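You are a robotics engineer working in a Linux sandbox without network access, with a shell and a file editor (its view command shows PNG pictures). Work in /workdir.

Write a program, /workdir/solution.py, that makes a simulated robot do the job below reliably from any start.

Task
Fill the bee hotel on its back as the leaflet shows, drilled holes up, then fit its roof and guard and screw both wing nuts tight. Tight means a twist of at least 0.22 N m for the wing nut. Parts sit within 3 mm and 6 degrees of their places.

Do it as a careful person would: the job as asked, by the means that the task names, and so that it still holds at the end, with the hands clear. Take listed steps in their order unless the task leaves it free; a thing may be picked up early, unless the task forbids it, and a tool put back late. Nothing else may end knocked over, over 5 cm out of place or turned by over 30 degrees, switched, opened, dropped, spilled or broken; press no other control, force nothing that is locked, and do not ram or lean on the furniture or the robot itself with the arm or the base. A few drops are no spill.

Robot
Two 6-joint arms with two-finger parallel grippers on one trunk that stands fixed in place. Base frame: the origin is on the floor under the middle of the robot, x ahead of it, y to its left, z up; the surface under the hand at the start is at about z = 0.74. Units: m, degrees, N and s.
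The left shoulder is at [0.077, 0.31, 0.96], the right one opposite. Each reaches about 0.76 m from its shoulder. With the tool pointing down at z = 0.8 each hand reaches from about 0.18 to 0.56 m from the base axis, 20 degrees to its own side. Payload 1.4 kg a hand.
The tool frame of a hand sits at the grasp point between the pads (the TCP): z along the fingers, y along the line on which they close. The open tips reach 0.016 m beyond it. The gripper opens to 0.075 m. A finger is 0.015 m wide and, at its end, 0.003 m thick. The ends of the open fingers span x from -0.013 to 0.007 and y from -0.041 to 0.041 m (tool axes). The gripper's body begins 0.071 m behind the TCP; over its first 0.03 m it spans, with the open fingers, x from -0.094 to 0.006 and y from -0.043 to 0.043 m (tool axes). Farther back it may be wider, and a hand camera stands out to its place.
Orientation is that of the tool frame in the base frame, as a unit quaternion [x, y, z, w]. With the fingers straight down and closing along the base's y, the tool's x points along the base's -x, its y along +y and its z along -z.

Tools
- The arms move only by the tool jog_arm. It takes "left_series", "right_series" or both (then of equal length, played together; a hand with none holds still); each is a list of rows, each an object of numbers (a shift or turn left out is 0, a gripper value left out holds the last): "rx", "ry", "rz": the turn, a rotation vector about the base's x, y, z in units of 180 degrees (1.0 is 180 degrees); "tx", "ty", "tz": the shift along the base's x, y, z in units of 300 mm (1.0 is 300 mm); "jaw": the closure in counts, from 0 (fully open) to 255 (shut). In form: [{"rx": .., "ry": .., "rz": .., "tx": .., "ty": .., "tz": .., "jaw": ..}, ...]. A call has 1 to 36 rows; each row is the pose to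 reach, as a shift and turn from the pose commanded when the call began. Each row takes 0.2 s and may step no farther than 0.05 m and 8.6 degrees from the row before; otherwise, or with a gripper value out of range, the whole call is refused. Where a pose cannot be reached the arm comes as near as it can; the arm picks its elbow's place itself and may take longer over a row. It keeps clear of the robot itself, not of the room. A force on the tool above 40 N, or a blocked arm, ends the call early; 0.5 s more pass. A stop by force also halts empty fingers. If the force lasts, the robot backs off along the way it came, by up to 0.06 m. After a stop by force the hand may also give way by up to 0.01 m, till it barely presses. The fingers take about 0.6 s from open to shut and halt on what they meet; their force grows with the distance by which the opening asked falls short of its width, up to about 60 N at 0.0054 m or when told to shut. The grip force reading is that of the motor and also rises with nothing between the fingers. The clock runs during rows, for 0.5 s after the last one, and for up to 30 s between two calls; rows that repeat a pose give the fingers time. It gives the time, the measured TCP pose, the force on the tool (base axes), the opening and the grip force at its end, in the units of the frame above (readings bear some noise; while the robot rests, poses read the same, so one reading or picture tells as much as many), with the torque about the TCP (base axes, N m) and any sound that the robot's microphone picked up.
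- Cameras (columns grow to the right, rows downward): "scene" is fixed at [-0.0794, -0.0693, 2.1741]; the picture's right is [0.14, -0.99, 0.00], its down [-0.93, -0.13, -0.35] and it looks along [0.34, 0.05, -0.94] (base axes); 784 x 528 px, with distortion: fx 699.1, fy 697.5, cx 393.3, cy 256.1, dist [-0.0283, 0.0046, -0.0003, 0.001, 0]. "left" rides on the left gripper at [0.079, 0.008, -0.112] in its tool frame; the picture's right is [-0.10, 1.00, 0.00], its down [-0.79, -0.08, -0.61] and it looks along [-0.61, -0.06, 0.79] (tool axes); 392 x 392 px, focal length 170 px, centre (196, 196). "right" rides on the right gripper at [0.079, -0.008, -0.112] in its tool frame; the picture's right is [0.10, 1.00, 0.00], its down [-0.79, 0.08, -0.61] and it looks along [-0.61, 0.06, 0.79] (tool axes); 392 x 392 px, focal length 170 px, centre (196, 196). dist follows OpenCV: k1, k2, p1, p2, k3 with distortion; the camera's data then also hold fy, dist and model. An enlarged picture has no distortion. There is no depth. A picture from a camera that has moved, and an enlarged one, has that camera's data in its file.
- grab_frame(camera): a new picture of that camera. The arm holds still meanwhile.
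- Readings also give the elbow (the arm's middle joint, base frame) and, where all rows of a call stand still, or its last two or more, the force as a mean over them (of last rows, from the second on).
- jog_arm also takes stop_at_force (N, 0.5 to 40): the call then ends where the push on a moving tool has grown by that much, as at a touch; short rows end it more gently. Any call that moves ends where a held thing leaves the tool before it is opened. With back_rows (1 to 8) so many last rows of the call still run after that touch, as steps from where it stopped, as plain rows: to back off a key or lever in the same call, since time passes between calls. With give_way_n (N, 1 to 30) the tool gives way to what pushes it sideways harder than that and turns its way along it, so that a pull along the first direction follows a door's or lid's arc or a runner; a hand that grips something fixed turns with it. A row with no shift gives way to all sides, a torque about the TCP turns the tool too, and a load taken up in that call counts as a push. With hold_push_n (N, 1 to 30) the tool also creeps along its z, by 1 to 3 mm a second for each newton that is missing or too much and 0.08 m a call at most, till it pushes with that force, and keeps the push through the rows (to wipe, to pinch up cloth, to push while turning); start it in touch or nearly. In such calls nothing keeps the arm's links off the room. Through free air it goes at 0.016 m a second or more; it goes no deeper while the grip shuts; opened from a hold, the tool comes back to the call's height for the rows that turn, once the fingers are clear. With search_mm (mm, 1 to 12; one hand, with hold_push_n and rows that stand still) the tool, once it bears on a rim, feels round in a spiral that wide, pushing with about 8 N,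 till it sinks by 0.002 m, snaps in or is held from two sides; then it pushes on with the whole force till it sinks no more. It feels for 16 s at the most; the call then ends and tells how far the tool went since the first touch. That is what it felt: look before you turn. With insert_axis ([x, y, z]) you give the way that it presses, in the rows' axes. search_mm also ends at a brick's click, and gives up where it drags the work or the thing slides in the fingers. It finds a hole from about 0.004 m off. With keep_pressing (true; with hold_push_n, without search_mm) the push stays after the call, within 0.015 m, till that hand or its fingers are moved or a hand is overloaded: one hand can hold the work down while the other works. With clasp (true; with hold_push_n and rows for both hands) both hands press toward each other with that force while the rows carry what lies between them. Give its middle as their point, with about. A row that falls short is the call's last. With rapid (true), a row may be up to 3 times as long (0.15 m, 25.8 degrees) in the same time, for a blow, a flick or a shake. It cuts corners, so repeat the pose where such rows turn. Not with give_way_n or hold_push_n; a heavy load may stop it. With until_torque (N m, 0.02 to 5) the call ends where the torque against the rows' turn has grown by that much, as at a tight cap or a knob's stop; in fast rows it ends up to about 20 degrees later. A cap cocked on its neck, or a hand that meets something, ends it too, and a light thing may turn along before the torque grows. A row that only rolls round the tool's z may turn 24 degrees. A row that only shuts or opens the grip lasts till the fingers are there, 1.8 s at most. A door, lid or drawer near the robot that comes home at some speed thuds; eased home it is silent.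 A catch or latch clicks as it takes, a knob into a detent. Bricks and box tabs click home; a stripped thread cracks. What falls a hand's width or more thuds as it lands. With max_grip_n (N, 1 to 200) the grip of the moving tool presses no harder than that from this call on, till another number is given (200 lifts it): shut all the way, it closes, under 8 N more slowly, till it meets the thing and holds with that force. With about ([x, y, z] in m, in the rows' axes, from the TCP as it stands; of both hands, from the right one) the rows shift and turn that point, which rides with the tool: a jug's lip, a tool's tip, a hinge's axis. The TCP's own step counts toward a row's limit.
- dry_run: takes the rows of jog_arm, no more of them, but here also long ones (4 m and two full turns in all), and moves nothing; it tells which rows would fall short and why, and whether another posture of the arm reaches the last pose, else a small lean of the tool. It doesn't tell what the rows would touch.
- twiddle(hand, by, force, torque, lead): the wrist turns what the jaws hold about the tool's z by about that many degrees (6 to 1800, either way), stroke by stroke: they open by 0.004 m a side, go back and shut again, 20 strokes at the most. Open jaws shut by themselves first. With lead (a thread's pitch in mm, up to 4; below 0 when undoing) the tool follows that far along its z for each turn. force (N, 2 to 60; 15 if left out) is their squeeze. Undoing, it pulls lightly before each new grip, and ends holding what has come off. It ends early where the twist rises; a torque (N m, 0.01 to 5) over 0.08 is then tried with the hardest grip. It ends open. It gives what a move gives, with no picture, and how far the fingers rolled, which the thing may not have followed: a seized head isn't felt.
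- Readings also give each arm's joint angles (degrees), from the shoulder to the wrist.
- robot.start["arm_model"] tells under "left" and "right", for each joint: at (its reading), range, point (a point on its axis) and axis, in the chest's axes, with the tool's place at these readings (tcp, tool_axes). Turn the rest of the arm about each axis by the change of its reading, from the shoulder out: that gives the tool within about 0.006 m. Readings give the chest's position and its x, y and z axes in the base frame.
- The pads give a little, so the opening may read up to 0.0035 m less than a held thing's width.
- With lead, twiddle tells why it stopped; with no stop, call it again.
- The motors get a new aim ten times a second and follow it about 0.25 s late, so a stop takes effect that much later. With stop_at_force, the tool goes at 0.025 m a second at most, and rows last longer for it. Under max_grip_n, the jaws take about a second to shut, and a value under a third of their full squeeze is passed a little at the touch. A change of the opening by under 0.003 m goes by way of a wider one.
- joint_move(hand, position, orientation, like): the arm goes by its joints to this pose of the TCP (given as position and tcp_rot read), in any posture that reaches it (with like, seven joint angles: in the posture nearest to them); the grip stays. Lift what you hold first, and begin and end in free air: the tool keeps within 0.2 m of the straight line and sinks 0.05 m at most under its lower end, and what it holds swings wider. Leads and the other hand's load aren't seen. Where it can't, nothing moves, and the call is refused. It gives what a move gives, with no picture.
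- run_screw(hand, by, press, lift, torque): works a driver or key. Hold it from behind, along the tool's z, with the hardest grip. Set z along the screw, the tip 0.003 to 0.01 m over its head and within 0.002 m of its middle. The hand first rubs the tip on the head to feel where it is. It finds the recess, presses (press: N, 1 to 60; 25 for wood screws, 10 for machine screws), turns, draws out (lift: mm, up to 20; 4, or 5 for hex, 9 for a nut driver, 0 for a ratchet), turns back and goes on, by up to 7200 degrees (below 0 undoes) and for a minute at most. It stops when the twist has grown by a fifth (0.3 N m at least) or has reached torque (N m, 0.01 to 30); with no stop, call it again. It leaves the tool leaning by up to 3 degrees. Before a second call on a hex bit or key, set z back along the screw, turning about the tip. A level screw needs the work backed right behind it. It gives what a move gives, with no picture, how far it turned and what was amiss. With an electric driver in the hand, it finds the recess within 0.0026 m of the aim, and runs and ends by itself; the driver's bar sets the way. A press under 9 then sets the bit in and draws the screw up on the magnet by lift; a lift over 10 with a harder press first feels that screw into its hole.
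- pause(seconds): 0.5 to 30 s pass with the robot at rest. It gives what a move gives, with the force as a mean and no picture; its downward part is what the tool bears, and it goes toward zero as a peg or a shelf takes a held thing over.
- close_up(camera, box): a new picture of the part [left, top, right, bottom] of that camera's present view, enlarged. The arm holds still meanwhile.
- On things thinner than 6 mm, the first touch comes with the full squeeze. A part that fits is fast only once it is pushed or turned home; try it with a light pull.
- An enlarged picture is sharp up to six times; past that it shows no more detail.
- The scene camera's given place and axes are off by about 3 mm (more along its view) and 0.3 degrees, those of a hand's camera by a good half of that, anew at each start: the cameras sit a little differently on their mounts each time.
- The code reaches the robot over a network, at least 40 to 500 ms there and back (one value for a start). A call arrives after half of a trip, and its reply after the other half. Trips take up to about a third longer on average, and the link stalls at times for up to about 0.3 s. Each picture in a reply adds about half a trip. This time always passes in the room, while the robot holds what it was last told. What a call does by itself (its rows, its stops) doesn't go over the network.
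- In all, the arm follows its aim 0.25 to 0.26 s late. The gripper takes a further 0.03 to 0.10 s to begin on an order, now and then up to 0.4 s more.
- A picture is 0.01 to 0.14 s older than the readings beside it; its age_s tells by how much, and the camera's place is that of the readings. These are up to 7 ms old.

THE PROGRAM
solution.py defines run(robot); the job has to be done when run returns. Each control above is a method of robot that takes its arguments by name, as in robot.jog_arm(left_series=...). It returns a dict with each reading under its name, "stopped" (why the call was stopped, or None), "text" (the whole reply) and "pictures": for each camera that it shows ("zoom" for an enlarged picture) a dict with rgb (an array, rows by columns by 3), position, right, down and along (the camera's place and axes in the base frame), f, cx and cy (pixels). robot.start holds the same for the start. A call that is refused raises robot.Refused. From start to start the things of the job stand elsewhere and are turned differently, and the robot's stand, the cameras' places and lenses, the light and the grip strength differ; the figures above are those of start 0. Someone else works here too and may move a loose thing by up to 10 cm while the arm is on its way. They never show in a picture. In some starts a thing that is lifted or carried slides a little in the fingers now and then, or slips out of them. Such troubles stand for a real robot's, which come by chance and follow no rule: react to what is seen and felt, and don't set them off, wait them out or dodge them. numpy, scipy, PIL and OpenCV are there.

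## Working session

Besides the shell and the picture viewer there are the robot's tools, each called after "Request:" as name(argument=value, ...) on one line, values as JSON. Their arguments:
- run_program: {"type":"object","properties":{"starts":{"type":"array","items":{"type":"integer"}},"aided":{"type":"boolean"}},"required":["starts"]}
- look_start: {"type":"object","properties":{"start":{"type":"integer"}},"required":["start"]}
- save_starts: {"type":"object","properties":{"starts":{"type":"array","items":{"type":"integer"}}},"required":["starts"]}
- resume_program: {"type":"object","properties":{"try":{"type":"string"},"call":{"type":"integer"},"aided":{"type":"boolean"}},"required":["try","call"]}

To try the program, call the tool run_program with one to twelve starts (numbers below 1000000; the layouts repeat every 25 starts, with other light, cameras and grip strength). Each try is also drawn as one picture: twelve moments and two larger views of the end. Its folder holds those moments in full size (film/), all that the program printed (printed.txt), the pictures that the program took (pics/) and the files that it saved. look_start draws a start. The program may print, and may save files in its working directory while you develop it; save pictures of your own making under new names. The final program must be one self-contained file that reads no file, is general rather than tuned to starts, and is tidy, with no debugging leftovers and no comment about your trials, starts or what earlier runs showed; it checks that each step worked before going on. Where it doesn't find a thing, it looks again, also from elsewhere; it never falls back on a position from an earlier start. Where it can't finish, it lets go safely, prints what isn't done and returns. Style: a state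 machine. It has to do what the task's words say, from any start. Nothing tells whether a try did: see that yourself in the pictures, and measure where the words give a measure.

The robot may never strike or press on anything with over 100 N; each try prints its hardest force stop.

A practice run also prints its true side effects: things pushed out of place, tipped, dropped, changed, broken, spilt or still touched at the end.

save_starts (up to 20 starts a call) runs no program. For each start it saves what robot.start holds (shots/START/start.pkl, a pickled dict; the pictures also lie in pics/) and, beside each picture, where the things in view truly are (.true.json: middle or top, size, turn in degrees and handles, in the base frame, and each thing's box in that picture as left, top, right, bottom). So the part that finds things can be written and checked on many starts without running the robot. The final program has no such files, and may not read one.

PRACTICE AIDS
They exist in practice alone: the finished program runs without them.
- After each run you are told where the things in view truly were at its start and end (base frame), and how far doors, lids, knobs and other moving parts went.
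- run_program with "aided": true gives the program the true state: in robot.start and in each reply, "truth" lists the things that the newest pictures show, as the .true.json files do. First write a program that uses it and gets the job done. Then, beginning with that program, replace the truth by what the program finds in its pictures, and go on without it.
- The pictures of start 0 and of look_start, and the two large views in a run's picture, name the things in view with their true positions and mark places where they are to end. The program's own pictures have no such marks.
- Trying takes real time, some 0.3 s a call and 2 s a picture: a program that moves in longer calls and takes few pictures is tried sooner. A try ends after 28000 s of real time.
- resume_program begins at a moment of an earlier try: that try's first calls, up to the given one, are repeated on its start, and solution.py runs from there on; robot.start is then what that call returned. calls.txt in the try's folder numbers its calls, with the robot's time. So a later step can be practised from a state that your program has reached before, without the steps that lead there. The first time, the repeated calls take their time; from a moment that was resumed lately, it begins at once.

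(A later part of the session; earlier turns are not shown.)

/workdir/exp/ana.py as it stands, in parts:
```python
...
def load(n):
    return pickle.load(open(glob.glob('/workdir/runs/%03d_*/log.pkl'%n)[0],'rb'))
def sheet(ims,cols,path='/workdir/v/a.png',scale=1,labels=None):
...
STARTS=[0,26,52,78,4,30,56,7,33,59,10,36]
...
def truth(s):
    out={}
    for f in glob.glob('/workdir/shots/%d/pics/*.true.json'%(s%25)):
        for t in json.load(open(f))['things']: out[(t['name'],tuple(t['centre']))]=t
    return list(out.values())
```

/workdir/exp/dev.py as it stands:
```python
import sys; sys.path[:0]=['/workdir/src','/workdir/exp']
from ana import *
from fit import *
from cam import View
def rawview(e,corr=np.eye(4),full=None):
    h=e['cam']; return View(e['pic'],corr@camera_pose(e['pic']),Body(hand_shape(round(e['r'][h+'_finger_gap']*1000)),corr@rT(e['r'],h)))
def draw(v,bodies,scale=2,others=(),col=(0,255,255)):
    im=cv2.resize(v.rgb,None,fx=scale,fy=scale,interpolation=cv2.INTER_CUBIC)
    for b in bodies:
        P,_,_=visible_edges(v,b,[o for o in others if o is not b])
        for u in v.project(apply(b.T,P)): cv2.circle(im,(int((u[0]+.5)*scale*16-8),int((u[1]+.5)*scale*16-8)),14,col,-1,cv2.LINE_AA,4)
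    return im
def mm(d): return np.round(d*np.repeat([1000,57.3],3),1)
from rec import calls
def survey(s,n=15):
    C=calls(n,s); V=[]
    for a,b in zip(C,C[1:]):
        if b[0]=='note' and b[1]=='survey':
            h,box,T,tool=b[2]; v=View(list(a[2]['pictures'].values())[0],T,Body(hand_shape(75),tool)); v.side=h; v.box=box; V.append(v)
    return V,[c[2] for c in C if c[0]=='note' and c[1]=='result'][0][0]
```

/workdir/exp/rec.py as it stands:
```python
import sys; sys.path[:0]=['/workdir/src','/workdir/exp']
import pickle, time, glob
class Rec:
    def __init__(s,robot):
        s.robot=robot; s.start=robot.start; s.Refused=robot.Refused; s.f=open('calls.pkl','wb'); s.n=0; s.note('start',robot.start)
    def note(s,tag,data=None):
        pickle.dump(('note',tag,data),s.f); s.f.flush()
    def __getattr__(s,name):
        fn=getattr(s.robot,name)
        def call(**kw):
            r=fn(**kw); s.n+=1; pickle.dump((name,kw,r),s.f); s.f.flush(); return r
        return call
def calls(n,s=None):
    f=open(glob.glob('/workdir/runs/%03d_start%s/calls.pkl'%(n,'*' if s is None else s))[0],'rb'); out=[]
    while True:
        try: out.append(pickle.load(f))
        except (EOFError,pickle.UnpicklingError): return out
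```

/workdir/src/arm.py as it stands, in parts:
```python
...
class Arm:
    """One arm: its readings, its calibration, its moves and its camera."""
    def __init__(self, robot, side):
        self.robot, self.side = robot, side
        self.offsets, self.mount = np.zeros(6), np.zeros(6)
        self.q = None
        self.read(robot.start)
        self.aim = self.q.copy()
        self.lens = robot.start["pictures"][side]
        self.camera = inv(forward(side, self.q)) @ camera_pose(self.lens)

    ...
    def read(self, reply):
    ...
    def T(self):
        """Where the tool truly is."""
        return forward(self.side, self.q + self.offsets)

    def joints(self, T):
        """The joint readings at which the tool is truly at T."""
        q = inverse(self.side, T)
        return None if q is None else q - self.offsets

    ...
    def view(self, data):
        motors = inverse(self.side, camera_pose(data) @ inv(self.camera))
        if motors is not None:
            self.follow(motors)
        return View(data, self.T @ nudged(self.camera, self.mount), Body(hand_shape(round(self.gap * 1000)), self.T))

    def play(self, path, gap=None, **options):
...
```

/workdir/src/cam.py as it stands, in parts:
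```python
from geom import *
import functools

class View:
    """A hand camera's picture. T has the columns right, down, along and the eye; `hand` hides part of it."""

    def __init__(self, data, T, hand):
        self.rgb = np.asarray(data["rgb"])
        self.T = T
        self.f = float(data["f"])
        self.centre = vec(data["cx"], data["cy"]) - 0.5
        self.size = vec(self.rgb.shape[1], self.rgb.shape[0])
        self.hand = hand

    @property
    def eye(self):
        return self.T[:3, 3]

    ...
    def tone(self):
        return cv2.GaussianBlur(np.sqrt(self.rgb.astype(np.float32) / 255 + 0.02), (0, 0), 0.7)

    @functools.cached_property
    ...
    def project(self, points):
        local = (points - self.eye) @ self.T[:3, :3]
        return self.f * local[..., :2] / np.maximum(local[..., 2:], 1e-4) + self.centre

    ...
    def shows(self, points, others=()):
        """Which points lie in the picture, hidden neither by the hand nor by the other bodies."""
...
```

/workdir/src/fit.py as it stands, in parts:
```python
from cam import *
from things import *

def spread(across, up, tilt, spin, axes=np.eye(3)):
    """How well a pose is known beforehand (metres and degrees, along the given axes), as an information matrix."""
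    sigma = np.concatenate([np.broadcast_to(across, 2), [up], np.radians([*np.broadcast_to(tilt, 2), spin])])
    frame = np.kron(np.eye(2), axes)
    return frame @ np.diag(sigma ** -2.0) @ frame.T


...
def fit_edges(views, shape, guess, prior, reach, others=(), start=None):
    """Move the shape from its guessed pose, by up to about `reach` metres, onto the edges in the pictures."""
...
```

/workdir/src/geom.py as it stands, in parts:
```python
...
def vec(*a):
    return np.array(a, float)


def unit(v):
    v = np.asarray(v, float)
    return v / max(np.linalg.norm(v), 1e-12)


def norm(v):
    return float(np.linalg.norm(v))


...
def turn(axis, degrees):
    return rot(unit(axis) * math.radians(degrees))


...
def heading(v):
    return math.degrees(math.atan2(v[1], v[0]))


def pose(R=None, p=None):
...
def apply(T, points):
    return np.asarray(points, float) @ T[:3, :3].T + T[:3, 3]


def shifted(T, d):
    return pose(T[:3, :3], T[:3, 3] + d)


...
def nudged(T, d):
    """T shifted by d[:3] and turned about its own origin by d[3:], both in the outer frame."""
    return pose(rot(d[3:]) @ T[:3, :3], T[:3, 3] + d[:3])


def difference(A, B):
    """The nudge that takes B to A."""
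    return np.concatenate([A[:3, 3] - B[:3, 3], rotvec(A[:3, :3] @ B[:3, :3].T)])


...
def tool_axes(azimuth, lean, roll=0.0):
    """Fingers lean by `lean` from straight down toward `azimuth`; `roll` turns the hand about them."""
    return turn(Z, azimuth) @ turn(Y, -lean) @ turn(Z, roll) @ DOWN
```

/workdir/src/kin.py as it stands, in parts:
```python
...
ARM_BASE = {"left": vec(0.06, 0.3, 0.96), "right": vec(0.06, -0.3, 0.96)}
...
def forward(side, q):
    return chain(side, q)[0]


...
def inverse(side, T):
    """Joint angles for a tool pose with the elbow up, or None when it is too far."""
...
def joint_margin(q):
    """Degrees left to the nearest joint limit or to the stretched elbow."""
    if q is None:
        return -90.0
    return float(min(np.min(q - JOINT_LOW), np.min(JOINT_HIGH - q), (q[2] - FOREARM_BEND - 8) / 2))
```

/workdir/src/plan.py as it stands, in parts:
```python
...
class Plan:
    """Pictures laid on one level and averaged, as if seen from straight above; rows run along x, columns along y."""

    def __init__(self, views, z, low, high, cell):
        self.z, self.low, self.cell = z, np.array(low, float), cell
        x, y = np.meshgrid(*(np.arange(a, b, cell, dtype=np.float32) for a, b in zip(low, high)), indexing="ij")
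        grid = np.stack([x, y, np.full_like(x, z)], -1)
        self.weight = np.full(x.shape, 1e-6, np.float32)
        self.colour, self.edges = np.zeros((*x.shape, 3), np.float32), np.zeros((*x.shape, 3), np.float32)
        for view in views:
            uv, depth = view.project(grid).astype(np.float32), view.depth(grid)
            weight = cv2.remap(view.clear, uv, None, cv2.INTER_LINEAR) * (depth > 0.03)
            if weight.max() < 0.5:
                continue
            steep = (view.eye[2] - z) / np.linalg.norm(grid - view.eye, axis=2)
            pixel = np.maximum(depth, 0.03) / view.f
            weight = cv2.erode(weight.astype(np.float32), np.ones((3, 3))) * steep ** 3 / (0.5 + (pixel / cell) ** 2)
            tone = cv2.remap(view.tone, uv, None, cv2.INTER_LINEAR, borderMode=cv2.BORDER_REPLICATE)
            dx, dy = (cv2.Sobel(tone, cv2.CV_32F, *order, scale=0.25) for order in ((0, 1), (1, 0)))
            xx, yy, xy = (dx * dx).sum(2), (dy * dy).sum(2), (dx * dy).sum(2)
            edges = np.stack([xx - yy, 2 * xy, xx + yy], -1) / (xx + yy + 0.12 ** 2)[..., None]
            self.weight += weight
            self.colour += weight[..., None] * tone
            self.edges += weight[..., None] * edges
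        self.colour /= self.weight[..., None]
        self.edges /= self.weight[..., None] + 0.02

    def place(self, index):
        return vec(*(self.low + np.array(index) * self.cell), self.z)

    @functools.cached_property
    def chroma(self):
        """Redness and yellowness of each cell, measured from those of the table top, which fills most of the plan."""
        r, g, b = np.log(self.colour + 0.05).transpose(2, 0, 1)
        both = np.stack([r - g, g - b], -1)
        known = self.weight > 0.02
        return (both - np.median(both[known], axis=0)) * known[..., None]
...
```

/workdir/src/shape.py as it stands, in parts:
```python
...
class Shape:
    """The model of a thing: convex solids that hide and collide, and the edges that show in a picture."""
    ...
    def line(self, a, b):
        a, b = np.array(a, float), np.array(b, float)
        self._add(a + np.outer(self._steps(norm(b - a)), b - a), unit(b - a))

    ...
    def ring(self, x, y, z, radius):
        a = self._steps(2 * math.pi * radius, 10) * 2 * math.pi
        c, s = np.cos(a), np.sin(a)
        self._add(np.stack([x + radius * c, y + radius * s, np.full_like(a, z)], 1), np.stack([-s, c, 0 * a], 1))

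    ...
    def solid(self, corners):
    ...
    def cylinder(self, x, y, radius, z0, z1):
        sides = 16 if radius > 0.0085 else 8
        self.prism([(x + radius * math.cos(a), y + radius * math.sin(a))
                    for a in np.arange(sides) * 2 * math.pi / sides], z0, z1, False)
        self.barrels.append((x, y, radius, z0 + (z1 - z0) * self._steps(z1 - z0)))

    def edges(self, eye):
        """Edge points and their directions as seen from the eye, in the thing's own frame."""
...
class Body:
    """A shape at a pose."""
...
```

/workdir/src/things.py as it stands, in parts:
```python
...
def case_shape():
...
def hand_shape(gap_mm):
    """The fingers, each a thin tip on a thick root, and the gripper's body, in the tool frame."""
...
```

```bash
cd /workdir
python3 - <<'E'
p='/workdir/src/arm.py'
s=open(p).read()
s=s.replace("self.offsets, self.mount = np.zeros(6), np.zeros(6)","self.offsets, self.shift, self.mount = np.zeros(6), np.zeros(3), np.zeros(6)")
s=s.replace('''        return forward(self.side, self.q + self.offsets)
''','''        return self.tool(self.q)

    def tool(self, q):
        return shifted(forward(self.side, q + self.offsets), self.shift)
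''')
s=s.replace("q = inverse(self.side, T)\n        return None","q = inverse(self.side, shifted(T, -self.shift))\n        return None")
open(p,'w').write(s)
E
cat > src/calib.py <<'E'
from arm import *

USUAL_POSTURE = vec(0, 25, 80, 75, 90, 0)
ERROR_SPREAD = vec(0.7, 0.4, 0.4, 2.2, 1.6, 2.0, 0.003, 0.003, 0.002, 0.0013, 0.0013, 0.0013, 0.002, 0.002, 0.002)
CASE_SPREAD = vec(0.05, 0.05, 0.002, 10)
POSE_NOISE = np.repeat([0.0005, math.radians(0.08)], 3)


class Sighting:
    """The case as one picture showed it, kept in the camera's own frame."""

    def __init__(self, arm, view, fit):
        self.arm, self.q, self.seen = arm, arm.q.copy(), inv(view.T) @ fit.T
        covariance = 6 * np.linalg.inv(fit.information + np.eye(6)) + np.diag(POSE_NOISE ** 2)
        self.weight = np.linalg.cholesky(np.linalg.inv(covariance)).T

    @property
    def case(self):
        return self.arm.tool(self.q) @ nudged(self.arm.camera, self.arm.mount) @ self.seen


def calibrate(sightings):
    """Set the arms' errors so that all sightings agree on one level case. Gives its pose and each sighting's misfit."""
    arms = list(dict.fromkeys(s.arm for s in sightings))
    first = sightings[0].case

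    def adopt(x):
        for arm, errors in zip(arms, x[4:].reshape(len(arms), -1) * ERROR_SPREAD):
            arm.offsets, drift, arm.mount = np.split(errors, [6, 9])
            swing = forward(arm.side, USUAL_POSTURE + arm.offsets) - forward(arm.side, USUAL_POSTURE)
            arm.shift = drift - swing[:3, 3]
        own = x[:4] * CASE_SPREAD
        return pose(turn(Z, heading(first[:, 0]) + own[3]), vec(*first[:2, 3], TABLE) + own[:3])

    def misses(x):
        case = adopt(x)
        return np.array([s.weight @ difference(s.case, case) for s in sightings])

    x = np.zeros(4 + len(arms) * len(ERROR_SPREAD))
    for step in range(6):
        r = misses(x)
        trust = np.repeat(1 / (1 + (r * r).mean(1) / (4 if step > 1 else 1e4)), 6)
        J = np.stack([(misses(x + 1e-4 * e) - r).ravel() / 1e-4 for e in np.eye(len(x))], 1)
        x -= np.linalg.solve(J.T @ (J * trust[:, None]) + np.eye(len(x)), J.T @ (trust * r.ravel()) + x)
    return adopt(x), np.sqrt((misses(x) ** 2).mean(1))


def viewpoint(arm, point, distance, lean, side=0.0, roll=0.0):
    """Joint angles from which the camera has the point well in view, leaning further out where reach asks for it."""
    azimuth = heading(point - ARM_BASE[arm.side])
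    for more in range(0, 50, 5):
        R = turn(turn(Z, azimuth) @ X, side) @ tool_axes(azimuth, lean + more, roll)
        q = arm.joints(pose(R, point - R @ (arm.camera[:3, 3] + distance * unit([-0.17, 0, 1]))))
        if joint_margin(q) > 4:
            return q
    return None
E
cd exp && cat > t9.py <<'E'
# recalibrate the run-15 dataset with the new model; store the survey views in v/survey_S.pkl
from dev import *
from calib import *
np.set_printoptions(precision=1,suppress=True)
S=case_shape()
class R: pass
for s in STARTS:
    C=calls(15,s); r=R(); r.start=C[0][2]; A={h:Arm(r,h) for h in ARM_BASE}; old=[c[2] for c in C if c[0]=='note' and c[1]=='result'][0][2]
    t=[t for t in truth(s) if t['name']=='hotel case'][0]; Rz=turn(Z,t['yaw']); W=pose(Rz,vec(*t['centre'][:2],.74)-Rz@vec(0,.0045,0))
    raw=[(b[2],a[2]['pictures']['zoom']) for a,b in zip(C,C[1:]) if b[0]=='note' and b[1]=='calib']
    sg=[];case=None;qs=[]
    for (h,q,cam,vT,fT,ql,*_),pic in raw:
        a=A[h]; a.q=q; v=View(pic,a.T@nudged(a.camera,a.mount),Body(hand_shape(75),a.T))
        G=v.T@inv(vT)@fT if not any(x.arm is a for x in sg) else case
        f=fit_edges([v],S,G,spread(.01,.006,2,2),.008); f=fit_edges([v],S,G,spread(.02,.02,4,4),.003,start=f.T); qs.append(f.quality)
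        if f.quality>.7: sg.append(Sighting(a,v,f)); case,res=calibrate(sg)
    print(s,mm(difference(case,W))[[0,1,2,5]],res,np.round(min(qs),2))
    V=[]
    for a_,b in zip(C,C[1:]):
        if b[0]=='note' and b[1]=='survey':
            h,box,T,tool=b[2]; a=A[h]; a.q=inverse(h,tool)-old[h][0]
            V.append((h,box,list(a_[2]['pictures'].values())[0],a.T@nudged(a.camera,a.mount),a.T))
    pickle.dump((V,case),open('/workdir/v/survey_%d.pkl'%s,'wb'))
E
python3 - <<'E'
p='/workdir/exp/dev.py'
s=open(p).read()
s=s[:s.index('def survey')]+'''def survey(s):
    D,case=pickle.load(open('/workdir/v/survey_%d.pkl'%s,'rb')); V=[]
    for h,box,pic,T,tool in D:
        v=View(pic,T,Body(hand_shape(75),tool)); v.side=h; v.box=box; V.append(v)
    return V,case
'''
open(p,'w').write(s)
E
OMP_NUM_THREADS=1 python3 t9.py | tr -s ' '
```

```text
0 [2.3 1. 1.3 0.2] [1.5 0.7 0.5 0.4 0.6 0.8 0.4 0.8 0.6 0.4 0.5 1.4] 0.75
26 [1.5 1.4 0.9 0.6] [0.6 0.5 0.4 0.6 0.4 0.4 0.9 0.9 0.5 0.9 0.6 1.6] 0.86
52 [2.2 0.1 0.8 0.8] [0.7 0.3 0.5 0.5 0.8 0.7 1.5 1.3 0.7 0.8 1. 1.4] 0.84
78 [2.4 1.3 0.7 0.1] [1.4 0.7 1. 0.7 1. 0.9 0.7 0.7 0.4 1.1 1.2] 0.51
4 [ 1.9 -0.5 0.1 -0.4] [0.9 0.9 1. 0.8 1.8 1.4 1. 0.9 0.7 1.1 0.4 1. ] 0.85
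30 [2.6 0.4 1. 0.5] [1.7 0.5 1.1 1.3 0.9 0.8 2. 1.3 1.4 1.2 1. 1.2] 0.83
56 [ 1. 0.4 1.4 -0. ] [1.1 0.8 0.4 0.5 0.7 0.5 0.6 0.9 0.6 0.5 0.6 1.4] 0.85
7 [ 1.8 -0.1 1.1 -0.2] [0.6 0.9 1. 0.6 0.9 0.8 1.6 1.1 1. 1.2 1.2 1.5] 0.78
33 [1.9 1.1 0.7 0.4] [0.8 0.5 0.7 1. 0.4 0.5 0.8 0.9 0.5 0.5 0.7 1.5] 0.87
59 [ 2.5 -0.5 0.9 -0.5] [1.2 0.6 0.6 0.8 1. 0.9 0.9 0.9 0.8 0.8 0.5 1. ] 0.82
10 [3.1 0.2 0.9 0.3] [1. 0.6 0.9 0.8 0.7 0.7 1.2 1.7 1. 0.8 1. 1.8] 0.84
36 [ 2.4 -0.9 0.8 -0.3] [1.3 1.2 1.6 1.1 1.3 1.2 1.5 0.6 1.2 0.9 1.6] 0.7
```

```bash
cd /workdir/exp && cat > t10.py <<'E'
from dev import *
from plan import *
import time
V,case=survey(int(sys.argv[1])); ims=[]
for z in map(float,sys.argv[2:]):
    t0=time.time(); p=Plan([v for v in V if v.box],z,(0.18,-0.66),(0.82,0.68),0.0015); print(time.time()-t0)
    c=(np.clip(p.colour**2-.02,0,1)*255).astype(np.uint8); e=np.repeat((p.edges[...,2:]*255).astype(np.uint8),3,2)
    ims+=[c[::-1,::-1],e[::-1,::-1]]
sheet(ims,2)
E
OMP_NUM_THREADS=1 python3 t10.py 30 0.748 0.802
```

```text
4.004978656768799
3.6870343685150146
```

View /workdir/v/a.png

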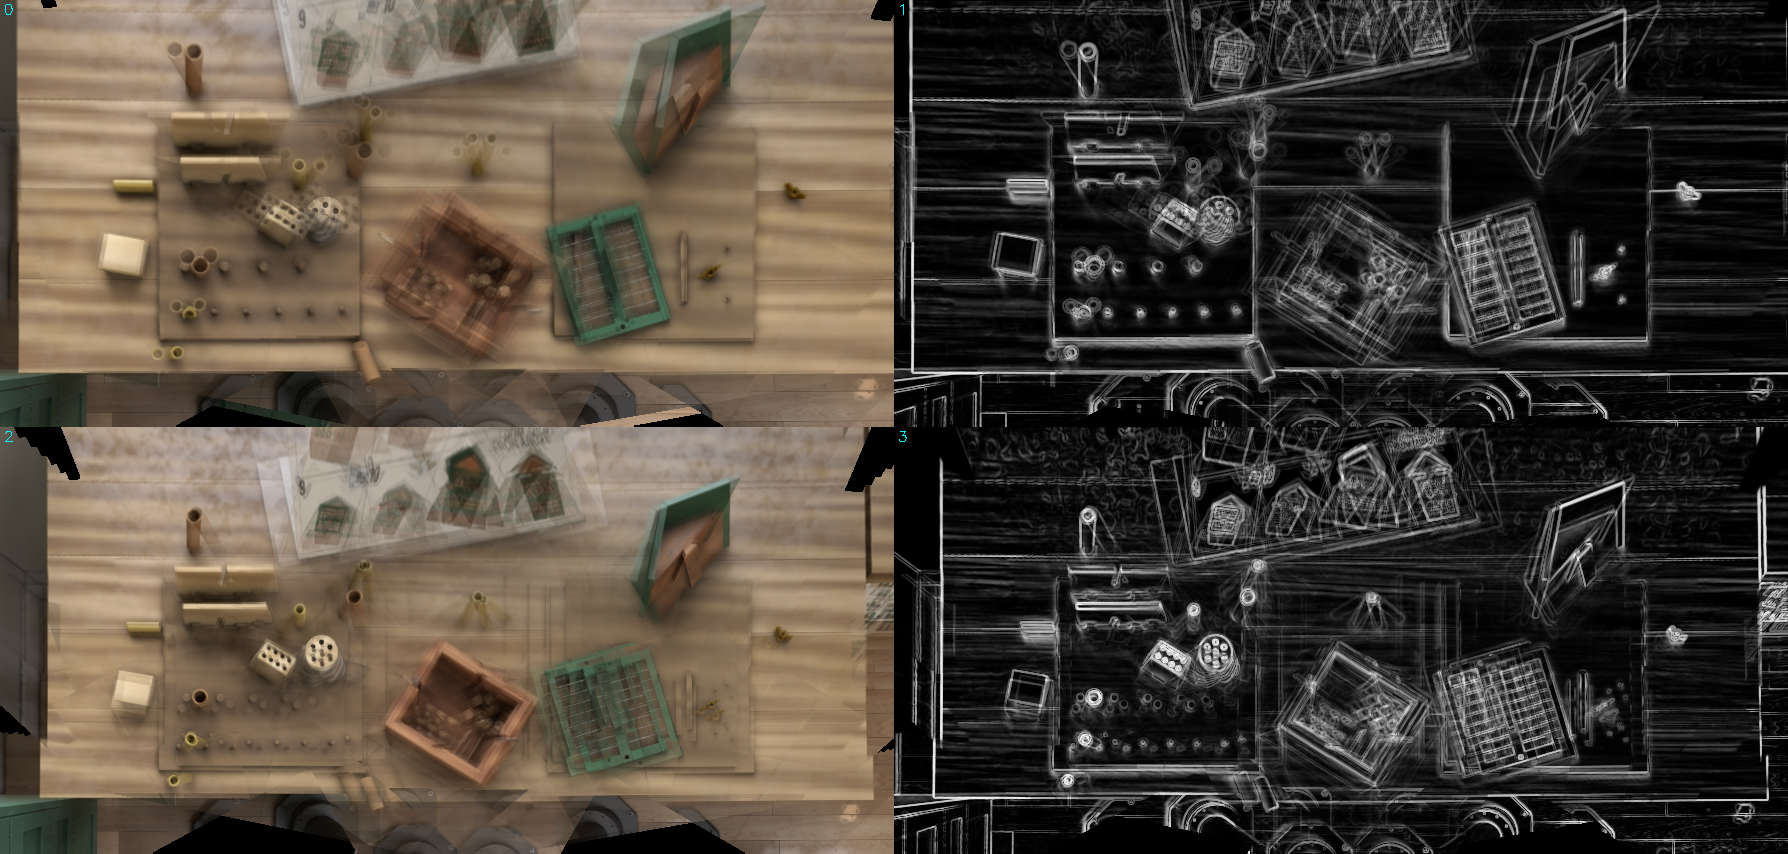

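```bash
cd /workdir && python3 - <<'E'
p='/workdir/src/plan.py'
s=open(p).read()
a=s.index('    def __init__'); b=s.index('    def place')
s=s[:a]+'''    def __init__(self, views, z, low, high, cell):
        self.z, self.low, self.cell = z, np.array(low, float), cell
        self.x, self.y = np.meshgrid(*(np.arange(a, b, cell) for a, b in zip(low, high)), indexing="ij")
        self.weight = np.full(self.x.shape, 1e-6, np.float32)
        self.colour, self.edges = (np.zeros((*self.x.shape, 3), np.float32) for _ in range(2))
        for view in views:
            self.add(view)
        self.colour /= self.weight[..., None]
        self.edges /= self.weight[..., None] + 0.02

    def add(self, view):
        rough = np.stack([self.x[::8, ::8], self.y[::8, ::8], np.full_like(self.x[::8, ::8], self.z)], -1)
        uv = view.project(rough)
        near = np.linalg.norm(rough - view.eye, axis=2) < 2.2 * (view.eye[2] - self.z)
        rows, columns = np.nonzero(near & (uv > 0).all(2) & (uv < view.size).all(2))
        if not len(rows):
            return
        part = tuple(slice(max(8 * k.min() - 8, 0), 8 * k.max() + 8) for k in (rows, columns))
        sight = (np.stack([self.x[part], self.y[part], np.full_like(self.x[part], self.z)], -1) - view.eye).astype(np.float32)
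        local = cv2.transform(sight, view.T[:3, :3].T)
        depth = np.maximum(local[..., 2], 0.03)
        uv = (view.f * local[..., :2] / depth[..., None] + view.centre).astype(np.float32)
        steep = -sight[..., 2] / np.sqrt(cv2.transform(sight * sight, np.ones((1, 3))))
        weight = cv2.erode(cv2.remap(view.clear, uv, None, cv2.INTER_LINEAR), np.ones((3, 3)))
        weight *= steep ** 3 / (0.5 + (depth / (view.f * self.cell)) ** 2)
        tone = cv2.remap(view.tone, uv, None, cv2.INTER_LINEAR, borderMode=cv2.BORDER_REPLICATE)
        dx, dy = (cv2.Sobel(tone, cv2.CV_32F, *order, scale=0.25) for order in ((0, 1), (1, 0)))
        xx, yy, xy = (cv2.transform(a * b, np.ones((1, 3))) for a, b in ((dx, dx), (dy, dy), (dx, dy)))
        self.weight[part] += weight
        self.colour[part] += weight[..., None] * tone
        self.edges[part] += cv2.merge([xx - yy, 2 * xy, xx + yy]) * (weight / (xx + yy + 0.12 ** 2))[..., None]

'''+s[b:]
open(p,'w').write(s)
E
cd exp && cat > t10.py <<'E'
from dev import *
from plan import *
import time
acc=[];ims=[]
for s in STARTS:
    V,case=survey(s); d=[t for t in truth(s) if t['name']=='long divider'][0]['centre']; x,y=d[0]+.002,d[1]
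    t0=time.time(); p=Plan([v for v in V if v.box],.752,(x-.37,y-.25),(x+.07,y+.15),0.001)
    acc.append((np.clip(p.colour**2-.02,0,1)/np.median(p.colour**2)*120).clip(0,255))
    if s in (56,33): ims.append(acc[-1][:440,:400].astype(np.uint8)[::-1,::-1])
print(time.time()-t0)
ims.append(np.median([a[:440,:400] for a in acc],0).astype(np.uint8)[::-1,::-1])
sheet(ims,3,scale=1.4)
E
OMP_NUM_THREADS=1 python3 t10.py
```

```text
0.36328601837158203
```

View /workdir/v/a.png

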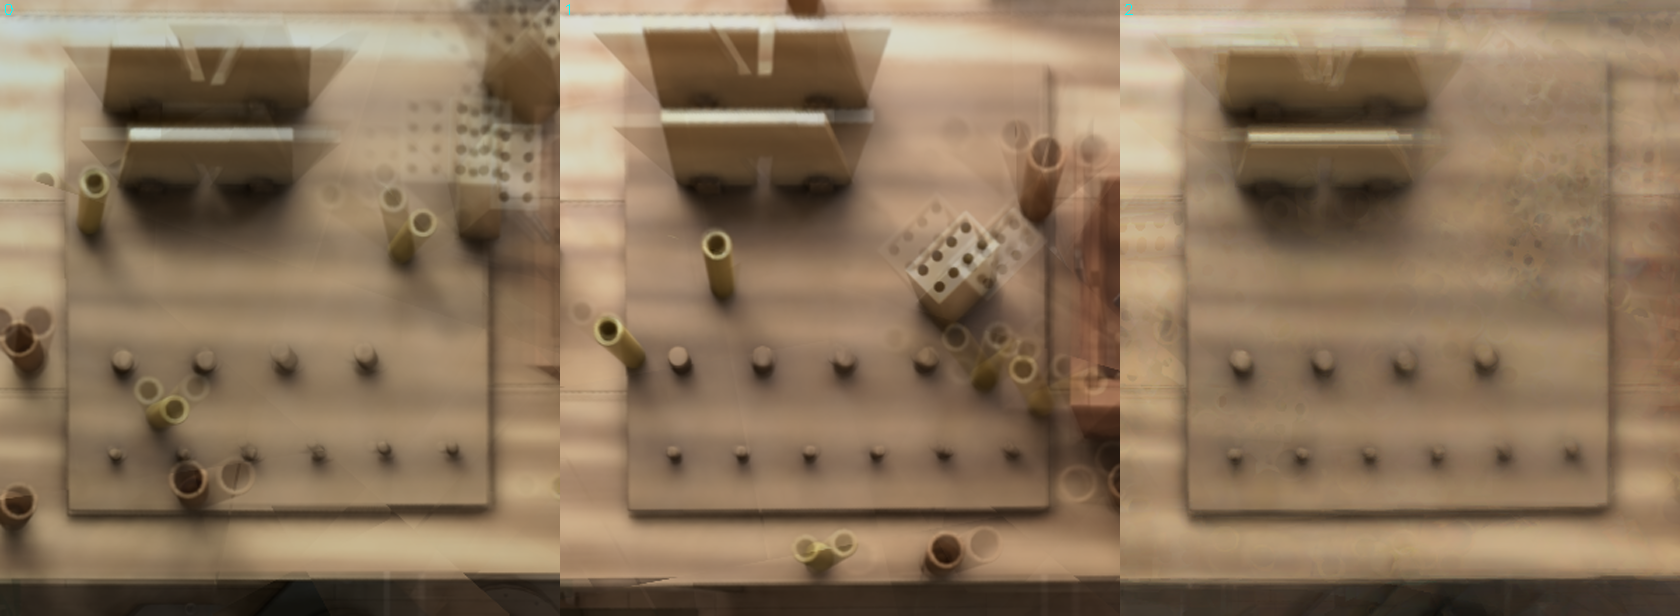

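```bash
cd /workdir/exp && cat > t10.py <<'E'
from dev import *
from plan import *
ims=[]
for s in STARTS:
    V,case=survey(s)
    p=Plan([v for v in V if v.box],.748,(.2,-.7),(.82,.3),0.002)
    ims.append((np.clip(p.colour**2-.02,0,1)/np.median(p.colour**2)*120).clip(0,255).astype(np.uint8)[::-1,::-1])
sheet(ims,3,labels=STARTS)
E
OMP_NUM_THREADS=1 python3 t10.py
```

```text
(no output)
```

View /workdir/v/a.png

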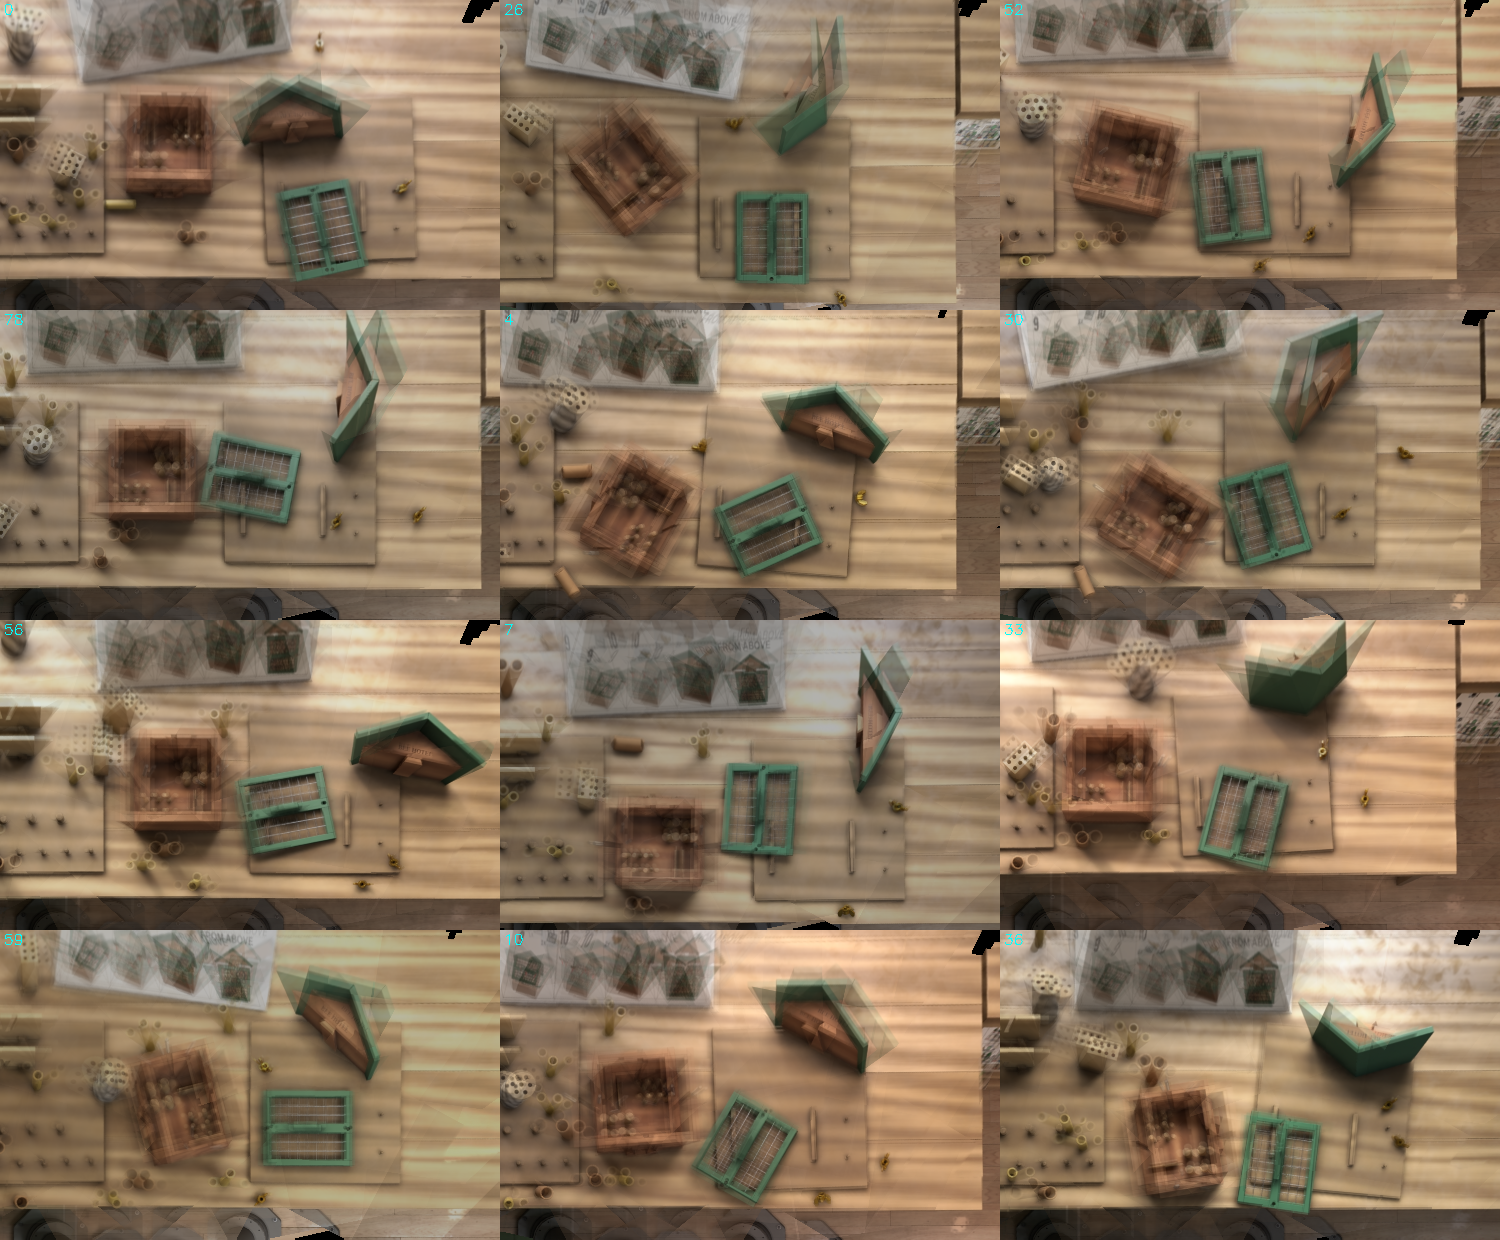

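```bash
cd /workdir
python3 - <<'E'
p='/workdir/src/cam.py'
s=open(p).read()
s=s.replace('''    def __init__(self, data, T, hand):
        self.rgb = np.asarray(data["rgb"])
''','''    def __init__(self, data, T, hand, wood=None):
        self.rgb = np.asarray(data["rgb"])
''')
s=s.replace('''        self.hand = hand
''','''        self.hand = hand
        self.wood = self.table_colour() if wood is None else wood
''')
s=s.replace('''        return cv2.GaussianBlur(np.sqrt(self.rgb.astype(np.float32) / 255 + 0.02), (0, 0), 0.7)
''','''        """The picture on a scale where the table top is a neutral grey, whatever the light and the camera."""
        return cv2.GaussianBlur(np.sqrt(self.rgb * (0.5 / self.wood).astype(np.float32) + np.float32(0.02)), (0, 0), 0.7)

    def table_colour(self):
        x, y = np.meshgrid(np.arange(0.3, 0.65, 0.005), np.arange(-0.4, 0.4, 0.005))
        points = np.stack([x.ravel(), y.ravel(), np.full(x.size, TABLE)], 1)
        u, v = self.project(points[self.shows(points)]).astype(int).T
        return np.median(self.rgb[v, u], axis=0) + 1.0
''')
s=s.replace("from geom import *\nimport functools","from things import *")
open(p,'w').write(s)
p='/workdir/src/arm.py'
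s=open(p).read()
s=s.replace('''        return View(data, self.T @ nudged(self.camera, self.mount), Body(hand_shape(round(self.gap * 1000)), self.T))
''','''        hand = Body(hand_shape(round(self.gap * 1000)), self.T)
        view = View(data, self.T @ nudged(self.camera, self.mount), hand, self.wood)
        self.wood = view.wood
        return view
''').replace("        self.q = None\n","        self.q = self.wood = None\n")
open(p,'w').write(s)
p='/workdir/exp/dev.py'
s=open(p).read()
s=s[:s.index('def survey')]+'''def survey(s):
    D,case=pickle.load(open('/workdir/v/survey_%d.pkl'%s,'rb')); V=[]; wood={}
    for h,box,pic,T,tool in (D[4],D[36]): wood[h]=View(pic,T,Body(hand_shape(75),tool)).wood
    for h,box,pic,T,tool in D:
        v=View(pic,T,Body(hand_shape(75),tool),wood[h]); v.side=h; v.box=box; V.append(v)
    return V,case
'''
open(p,'w').write(s)
E
cd exp && cat > t11.py <<'E'
from dev import *
from plan import *
np.set_printoptions(precision=2,suppress=True)
out={}
for s in STARTS:
    V,case=survey(s); print(s,V[0].wood,V[-1].wood)
    for t in truth(s):
        c=vec(*t['centre'])+vec(.002,0,0); n=t['name']
        if n not in('bamboo cane','nesting tube','drilled block','birch log','long divider'): continue
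        lying=t['tilt']>45; P=c+(0 if lying else -.004)*Z
        cols=[]
        for v in V:
            if v.box and v.shows(P[None],[Body(case_shape(),case)] if 0 else [])[0]:
                d=unit(P-v.eye)
                if -d[2]>.55 and (lying or -d[2]<.9):
                    u=v.project(P).astype(int); cols.append(np.log(np.median(v.tone[u[1]-1:u[1]+2,u[0]-1:u[0]+2].reshape(-1,3),0)))
        if cols:
            r,g,b=np.median(cols,0); out.setdefault((n,lying),[]).append((r-g,g-b,g-np.log(.72)))
for k,v in out.items(): print(k,len(v),np.percentile(v,[0,10,50,90,100],axis=0).T.tolist().__repr__() if 0 else '',*np.percentile(v,[0,10,50,90,100],axis=0).T)
E
OMP_NUM_THREADS=1 python3 t11.py | tr -s ' '
```

```text
0 [135. 110. 89.] [130. 104. 82.]
26 [131. 110. 84.] [147. 124. 95.]
52 [181. 148. 115.] [164. 135. 103.]
78 [142. 122. 97.] [172. 151. 119.]
4 [136. 114. 90.] [153. 126. 96.]
30 [115. 96. 75.] [100. 84. 65.]
56 [166. 138. 105.] [173. 142. 107.]
7 [181. 156. 124.] [179. 155. 124.]
33 [158. 129. 100.] [147. 120. 91.]
59 [169. 136. 99.] [153. 124. 89.]
10 [102. 86. 68.] [118. 91. 66.]
36 [127. 106. 78.] [162. 135. 100.]
('long divider', False) 12 [-0.05 -0.04 -0. 0.03 0.03] [-0.03 -0.03 0.01 0.08 0.08] [-0.11 -0.1 0.04 0.19 0.24]
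('bamboo cane', False) 62 [-0.03 -0. 0.02 0.05 0.07] [0.14 0.17 0.21 0.25 0.28] [-0.31 -0.22 -0.09 0.07 0.17]
('bamboo cane', True) 3 [-0.07 -0.06 -0.03 -0.02 -0.02] [-0.02 0.01 0.14 0.16 0.17] [0.12 0.14 0.23 0.24 0.24]
('nesting tube', False) 37 [0.04 0.05 0.08 0.1 0.16] [0.02 0.05 0.07 0.13 0.17] [-0.39 -0.32 -0.15 -0.02 0.05]
('drilled block', False) 22 [-0.08 -0.06 -0.01 0.05 0.21] [-0.06 -0.02 0.01 0.09 0.19] [-1.01 -0.17 0.05 0.22 0.31]
('birch log', False) 12 [-0.09 -0.05 -0.02 0.01 0.03] [-0.08 -0.04 -0.02 0. 0.06] [-0.28 -0.26 -0.05 0.25 0.36]
('nesting tube', True) 7 [0.03 0.03 0.04 0.07 0.07] [0.04 0.04 0.06 0.08 0.09] [-0.17 -0.15 0.07 0.18 0.19]
('drilled block', True) 2 [-0.04 -0.04 -0.03 -0.03 -0.03] [-0.02 -0.02 -0.02 -0.01 -0.01] [0.38 0.38 0.39 0.4 0.4 ]
```

```bash
cd /workdir/exp && cat > t12.py <<'E'
from dev import *
from plan import *
V,case=survey(7)
vs=[v for v in V if v.box is None]
C=calls(15,7); st=C[0][2]['pictures']['scene']['rgb']
sheet([vs[1].rgb,vs[9].rgb,vs[10].rgb,st[:392,200:700]],4)
E
OMP_NUM_THREADS=1 python3 t12.py
```

```text
(no output)
```

View /workdir/v/a.png

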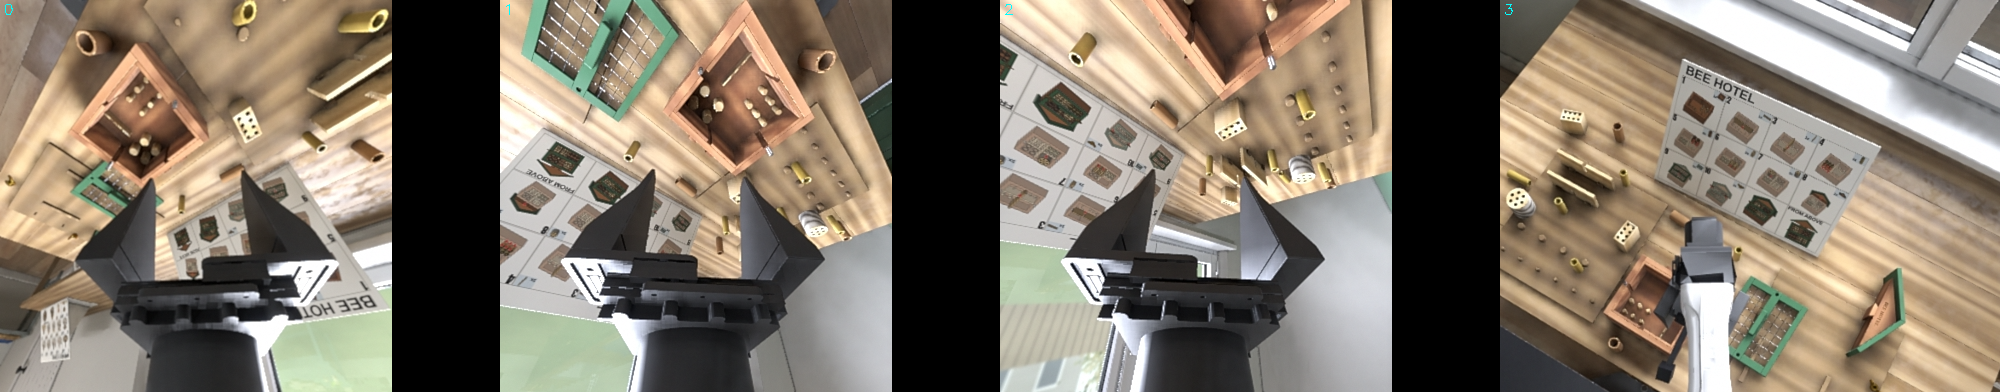

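```bash
cd /workdir/exp && cat > t12.py <<'E'
from dev import *
from plan import *
V,case=survey(7)
vs=[v for v in V if v.box is None]
G=pose(turn(Z,2.4),vec(.633,-.053,.74)); res=[]
for w in (.21,.215,.22):
  for lean in (20,25,30,35,40):
    for h in (.29,.3,.31,.32,.33,.34):
        s=Shape(.008); top=vec(math.sin(math.radians(lean)),0,math.cos(math.radians(lean)))*h
        c=[vec(0,-w,.002),vec(0,w,.002),top+w*Y,top-w*Y]
        for a,b in zip(c,c[1:]+c[:1]): s.line(a,b)
        s.solid(c+[p+vec(.002,0,0) for p in c])
        f=fit_edges([vs[k] for k in (1,2,3,9,10,11)],s,G,spread(.01,.002,(.3,3),3),.012); res.append((f.quality,w,lean,h,mm(difference(f.T,G)),f))
res.sort(key=lambda r:-r[0])
for r in res[:6]: print(r[:5])
sheet([draw(vs[k],[res[0][5]],1) for k in (2,3,9,10)],4)
E
OMP_NUM_THREADS=1 python3 t12.py
```

```text
(0.7204669759824723, 0.21, 30, 0.3, array([ 5.9,  0.2,  3.3, -0.3,  0.2, -0.3]))
(0.7028385261671868, 0.21, 30, 0.34, array([ 5.8,  0.2,  3. , -0.3,  0.3, -0.3]))
(0.7013736737021246, 0.21, 35, 0.34, array([ 5.9,  0.2,  3.1, -0.2, -4.7, -0.3]))
(0.6992949974142937, 0.21, 30, 0.33, array([ 5.8,  0.2,  3.1, -0.3,  0.3, -0.3]))
(0.6978174470705844, 0.21, 30, 0.29, array([ 5.7,  0.2,  3.2, -0.3,  0.4, -0.3]))
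(0.6908645903005523, 0.21, 30, 0.31, array([ 6. ,  0.2,  2.3, -0.3,  0.4, -0.4]))
```

```bash
cd /workdir/exp && cat > t12.py <<'E'
from dev import *
from plan import *
V,case=survey(52)
vs=[v for v in V if v.box and v.side=='right']
s=Shape(.006); s.box(-.16,.16,-.15,.15,0,.008)
G=pose(None,vec(.47,-.248,.74)); f=fit_edges(vs,s,G,spread(.01,.002,.3,3),.008); f=fit_edges(vs,s,G,spread(.01,.002,.3,3),.003,start=f.T); print(f.quality,mm(difference(f.T,G)))
def best(make,G,pr,vs):
    r=[]
    for k,sh in make():
        g=fit_edges(vs,sh,G,pr,.006); g=fit_edges(vs,sh,G,pr,.003,start=g.T); r.append((round(g.quality,2),k,np.round((inv(f.T)@g.T)[:3,3]*1000,1)))
    r.sort(key=lambda a:-a[0]); print(*r[:3],sep='\n')
def rails():
    for l in (.05,.0525,.055):
        for w in (.004,.005,.006):
            for h in (.006,.008,.01,.012,.015,.018):
                s=Shape(.003); s.box(-l,l,-w,w,0,h); yield (l,w,h),s
def pins(rs):
    def g():
      for r in rs:
        for h in (.006,.008,.01,.012,.015,.018,.022):
            s=Shape(.002); s.cylinder(0,0,r,0,h); s.ring(0,0,h,r); yield (r,h),s
    return g
pr=spread(.006,.0003,.1,.3)
best(rails,f.T@pose(None,vec(-.052,-.047,.008)),pr,vs)
best(pins((.002,.0025,.003)),f.T@pose(None,vec(-.1,-.113,.008)),pr,vs)
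best(pins((.002,.0025,.003)),f.T@pose(None,vec(-.025,-.113,.008)),pr,vs)
vs=[v for v in V if v.box and v.side=='left']
G=pose(None,vec(.605-.135,.39-.05,.74)); f=fit_edges(vs,s,G,spread(.01,.002,.3,3),.008); f=fit_edges(vs,s,G,spread(.01,.002,.3,3),.003,start=f.T); print(f.quality,mm(difference(f.T,G)))
best(pins((.0035,.004,.0045,.005)),f.T@pose(None,vec(-.12,.024,.008)),pr,vs)
best(pins((.007,.0075,.008)),f.T@pose(None,vec(-.053,.055,.008)),pr,vs)
best(pins((.007,.0075,.008)),f.T@pose(None,vec(-.053,-.061,.008)),pr,vs)
def hold():
    for l in (.008,.01,.012):
        for w in (.002,.003,.004):
            for h in (.006,.008,.01,.012,.015,.018):
                s=Shape(.002); s.box(-w,w,-l,l,0,h); yield (l,w,h),s
best(hold,f.T@pose(None,vec(.072,.01,.008)),pr,vs)
v=[v for v in vs if v.shows(apply(f.T,[[.08,.05,.01],[.08,.12,.01],[.08,-.02,.01]])).all()]
sheet([x.rgb for x in v[:3]],3,scale=1.5)
E
OMP_NUM_THREADS=1 python3 t12.py
```

```text
0.37098269055018557 [-2.6 -1.9  2.5  0.2  0.2  0.1]
(0.68, (0.05, 0.005, 0.006), array([-50.9, -44.7,   6.3]))
(0.65, (0.0525, 0.005, 0.006), array([-51.9, -44.7,   6.3]))
(0.64, (0.055, 0.005, 0.006), array([-51.4, -44.7,   6.4]))
(0.52, (0.002, 0.01), array([-101.8, -110.6,    8.1]))
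(0.48, (0.002, 0.006), array([-100.7, -111.6,    8.3]))
(0.48, (0.002, 0.012), array([-101.8, -110.8,    7.8]))
(0.57, (0.002, 0.006), array([ -24. , -113.7,    8. ]))
(0.56, (0.002, 0.008), array([ -24.3, -113.7,    8. ]))
(0.55, (0.002, 0.01), array([ -24.7, -108.9,    7.8]))
0.615474263024634 [ 1.7  2.3 -1.3  0.4 -0.3  0.3]
(0.63, (0.0035, 0.008), array([-118.6,   20.4,    8.2]))
(0.63, (0.0035, 0.012), array([-118.8,   20.1,    7.9]))
(0.62, (0.0035, 0.01), array([-118.6,   20.1,    8.1]))
(0.72, (0.007, 0.018), array([-56.4,  51.7,   8.2]))
(0.67, (0.007, 0.015), array([-56.1,  51.8,   8.8]))
(0.66, (0.007, 0.022), array([-57.5,  50.9,   7.6]))
(0.62, (0.007, 0.01), array([-52.6, -65.2,   8.1]))
(0.61, (0.007, 0.008), array([-52.5, -65.1,   8.5]))
(0.6, (0.007, 0.012), array([-53.2, -65.1,   8.1]))
(0.54, (0.008, 0.002, 0.006), array([74. ,  9.4,  8. ]))
(0.51, (0.008, 0.002, 0.008), array([73.2,  9.5,  7.6]))
(0.5, (0.008, 0.002, 0.01), array([70.3, 10.3,  8.3]))
```

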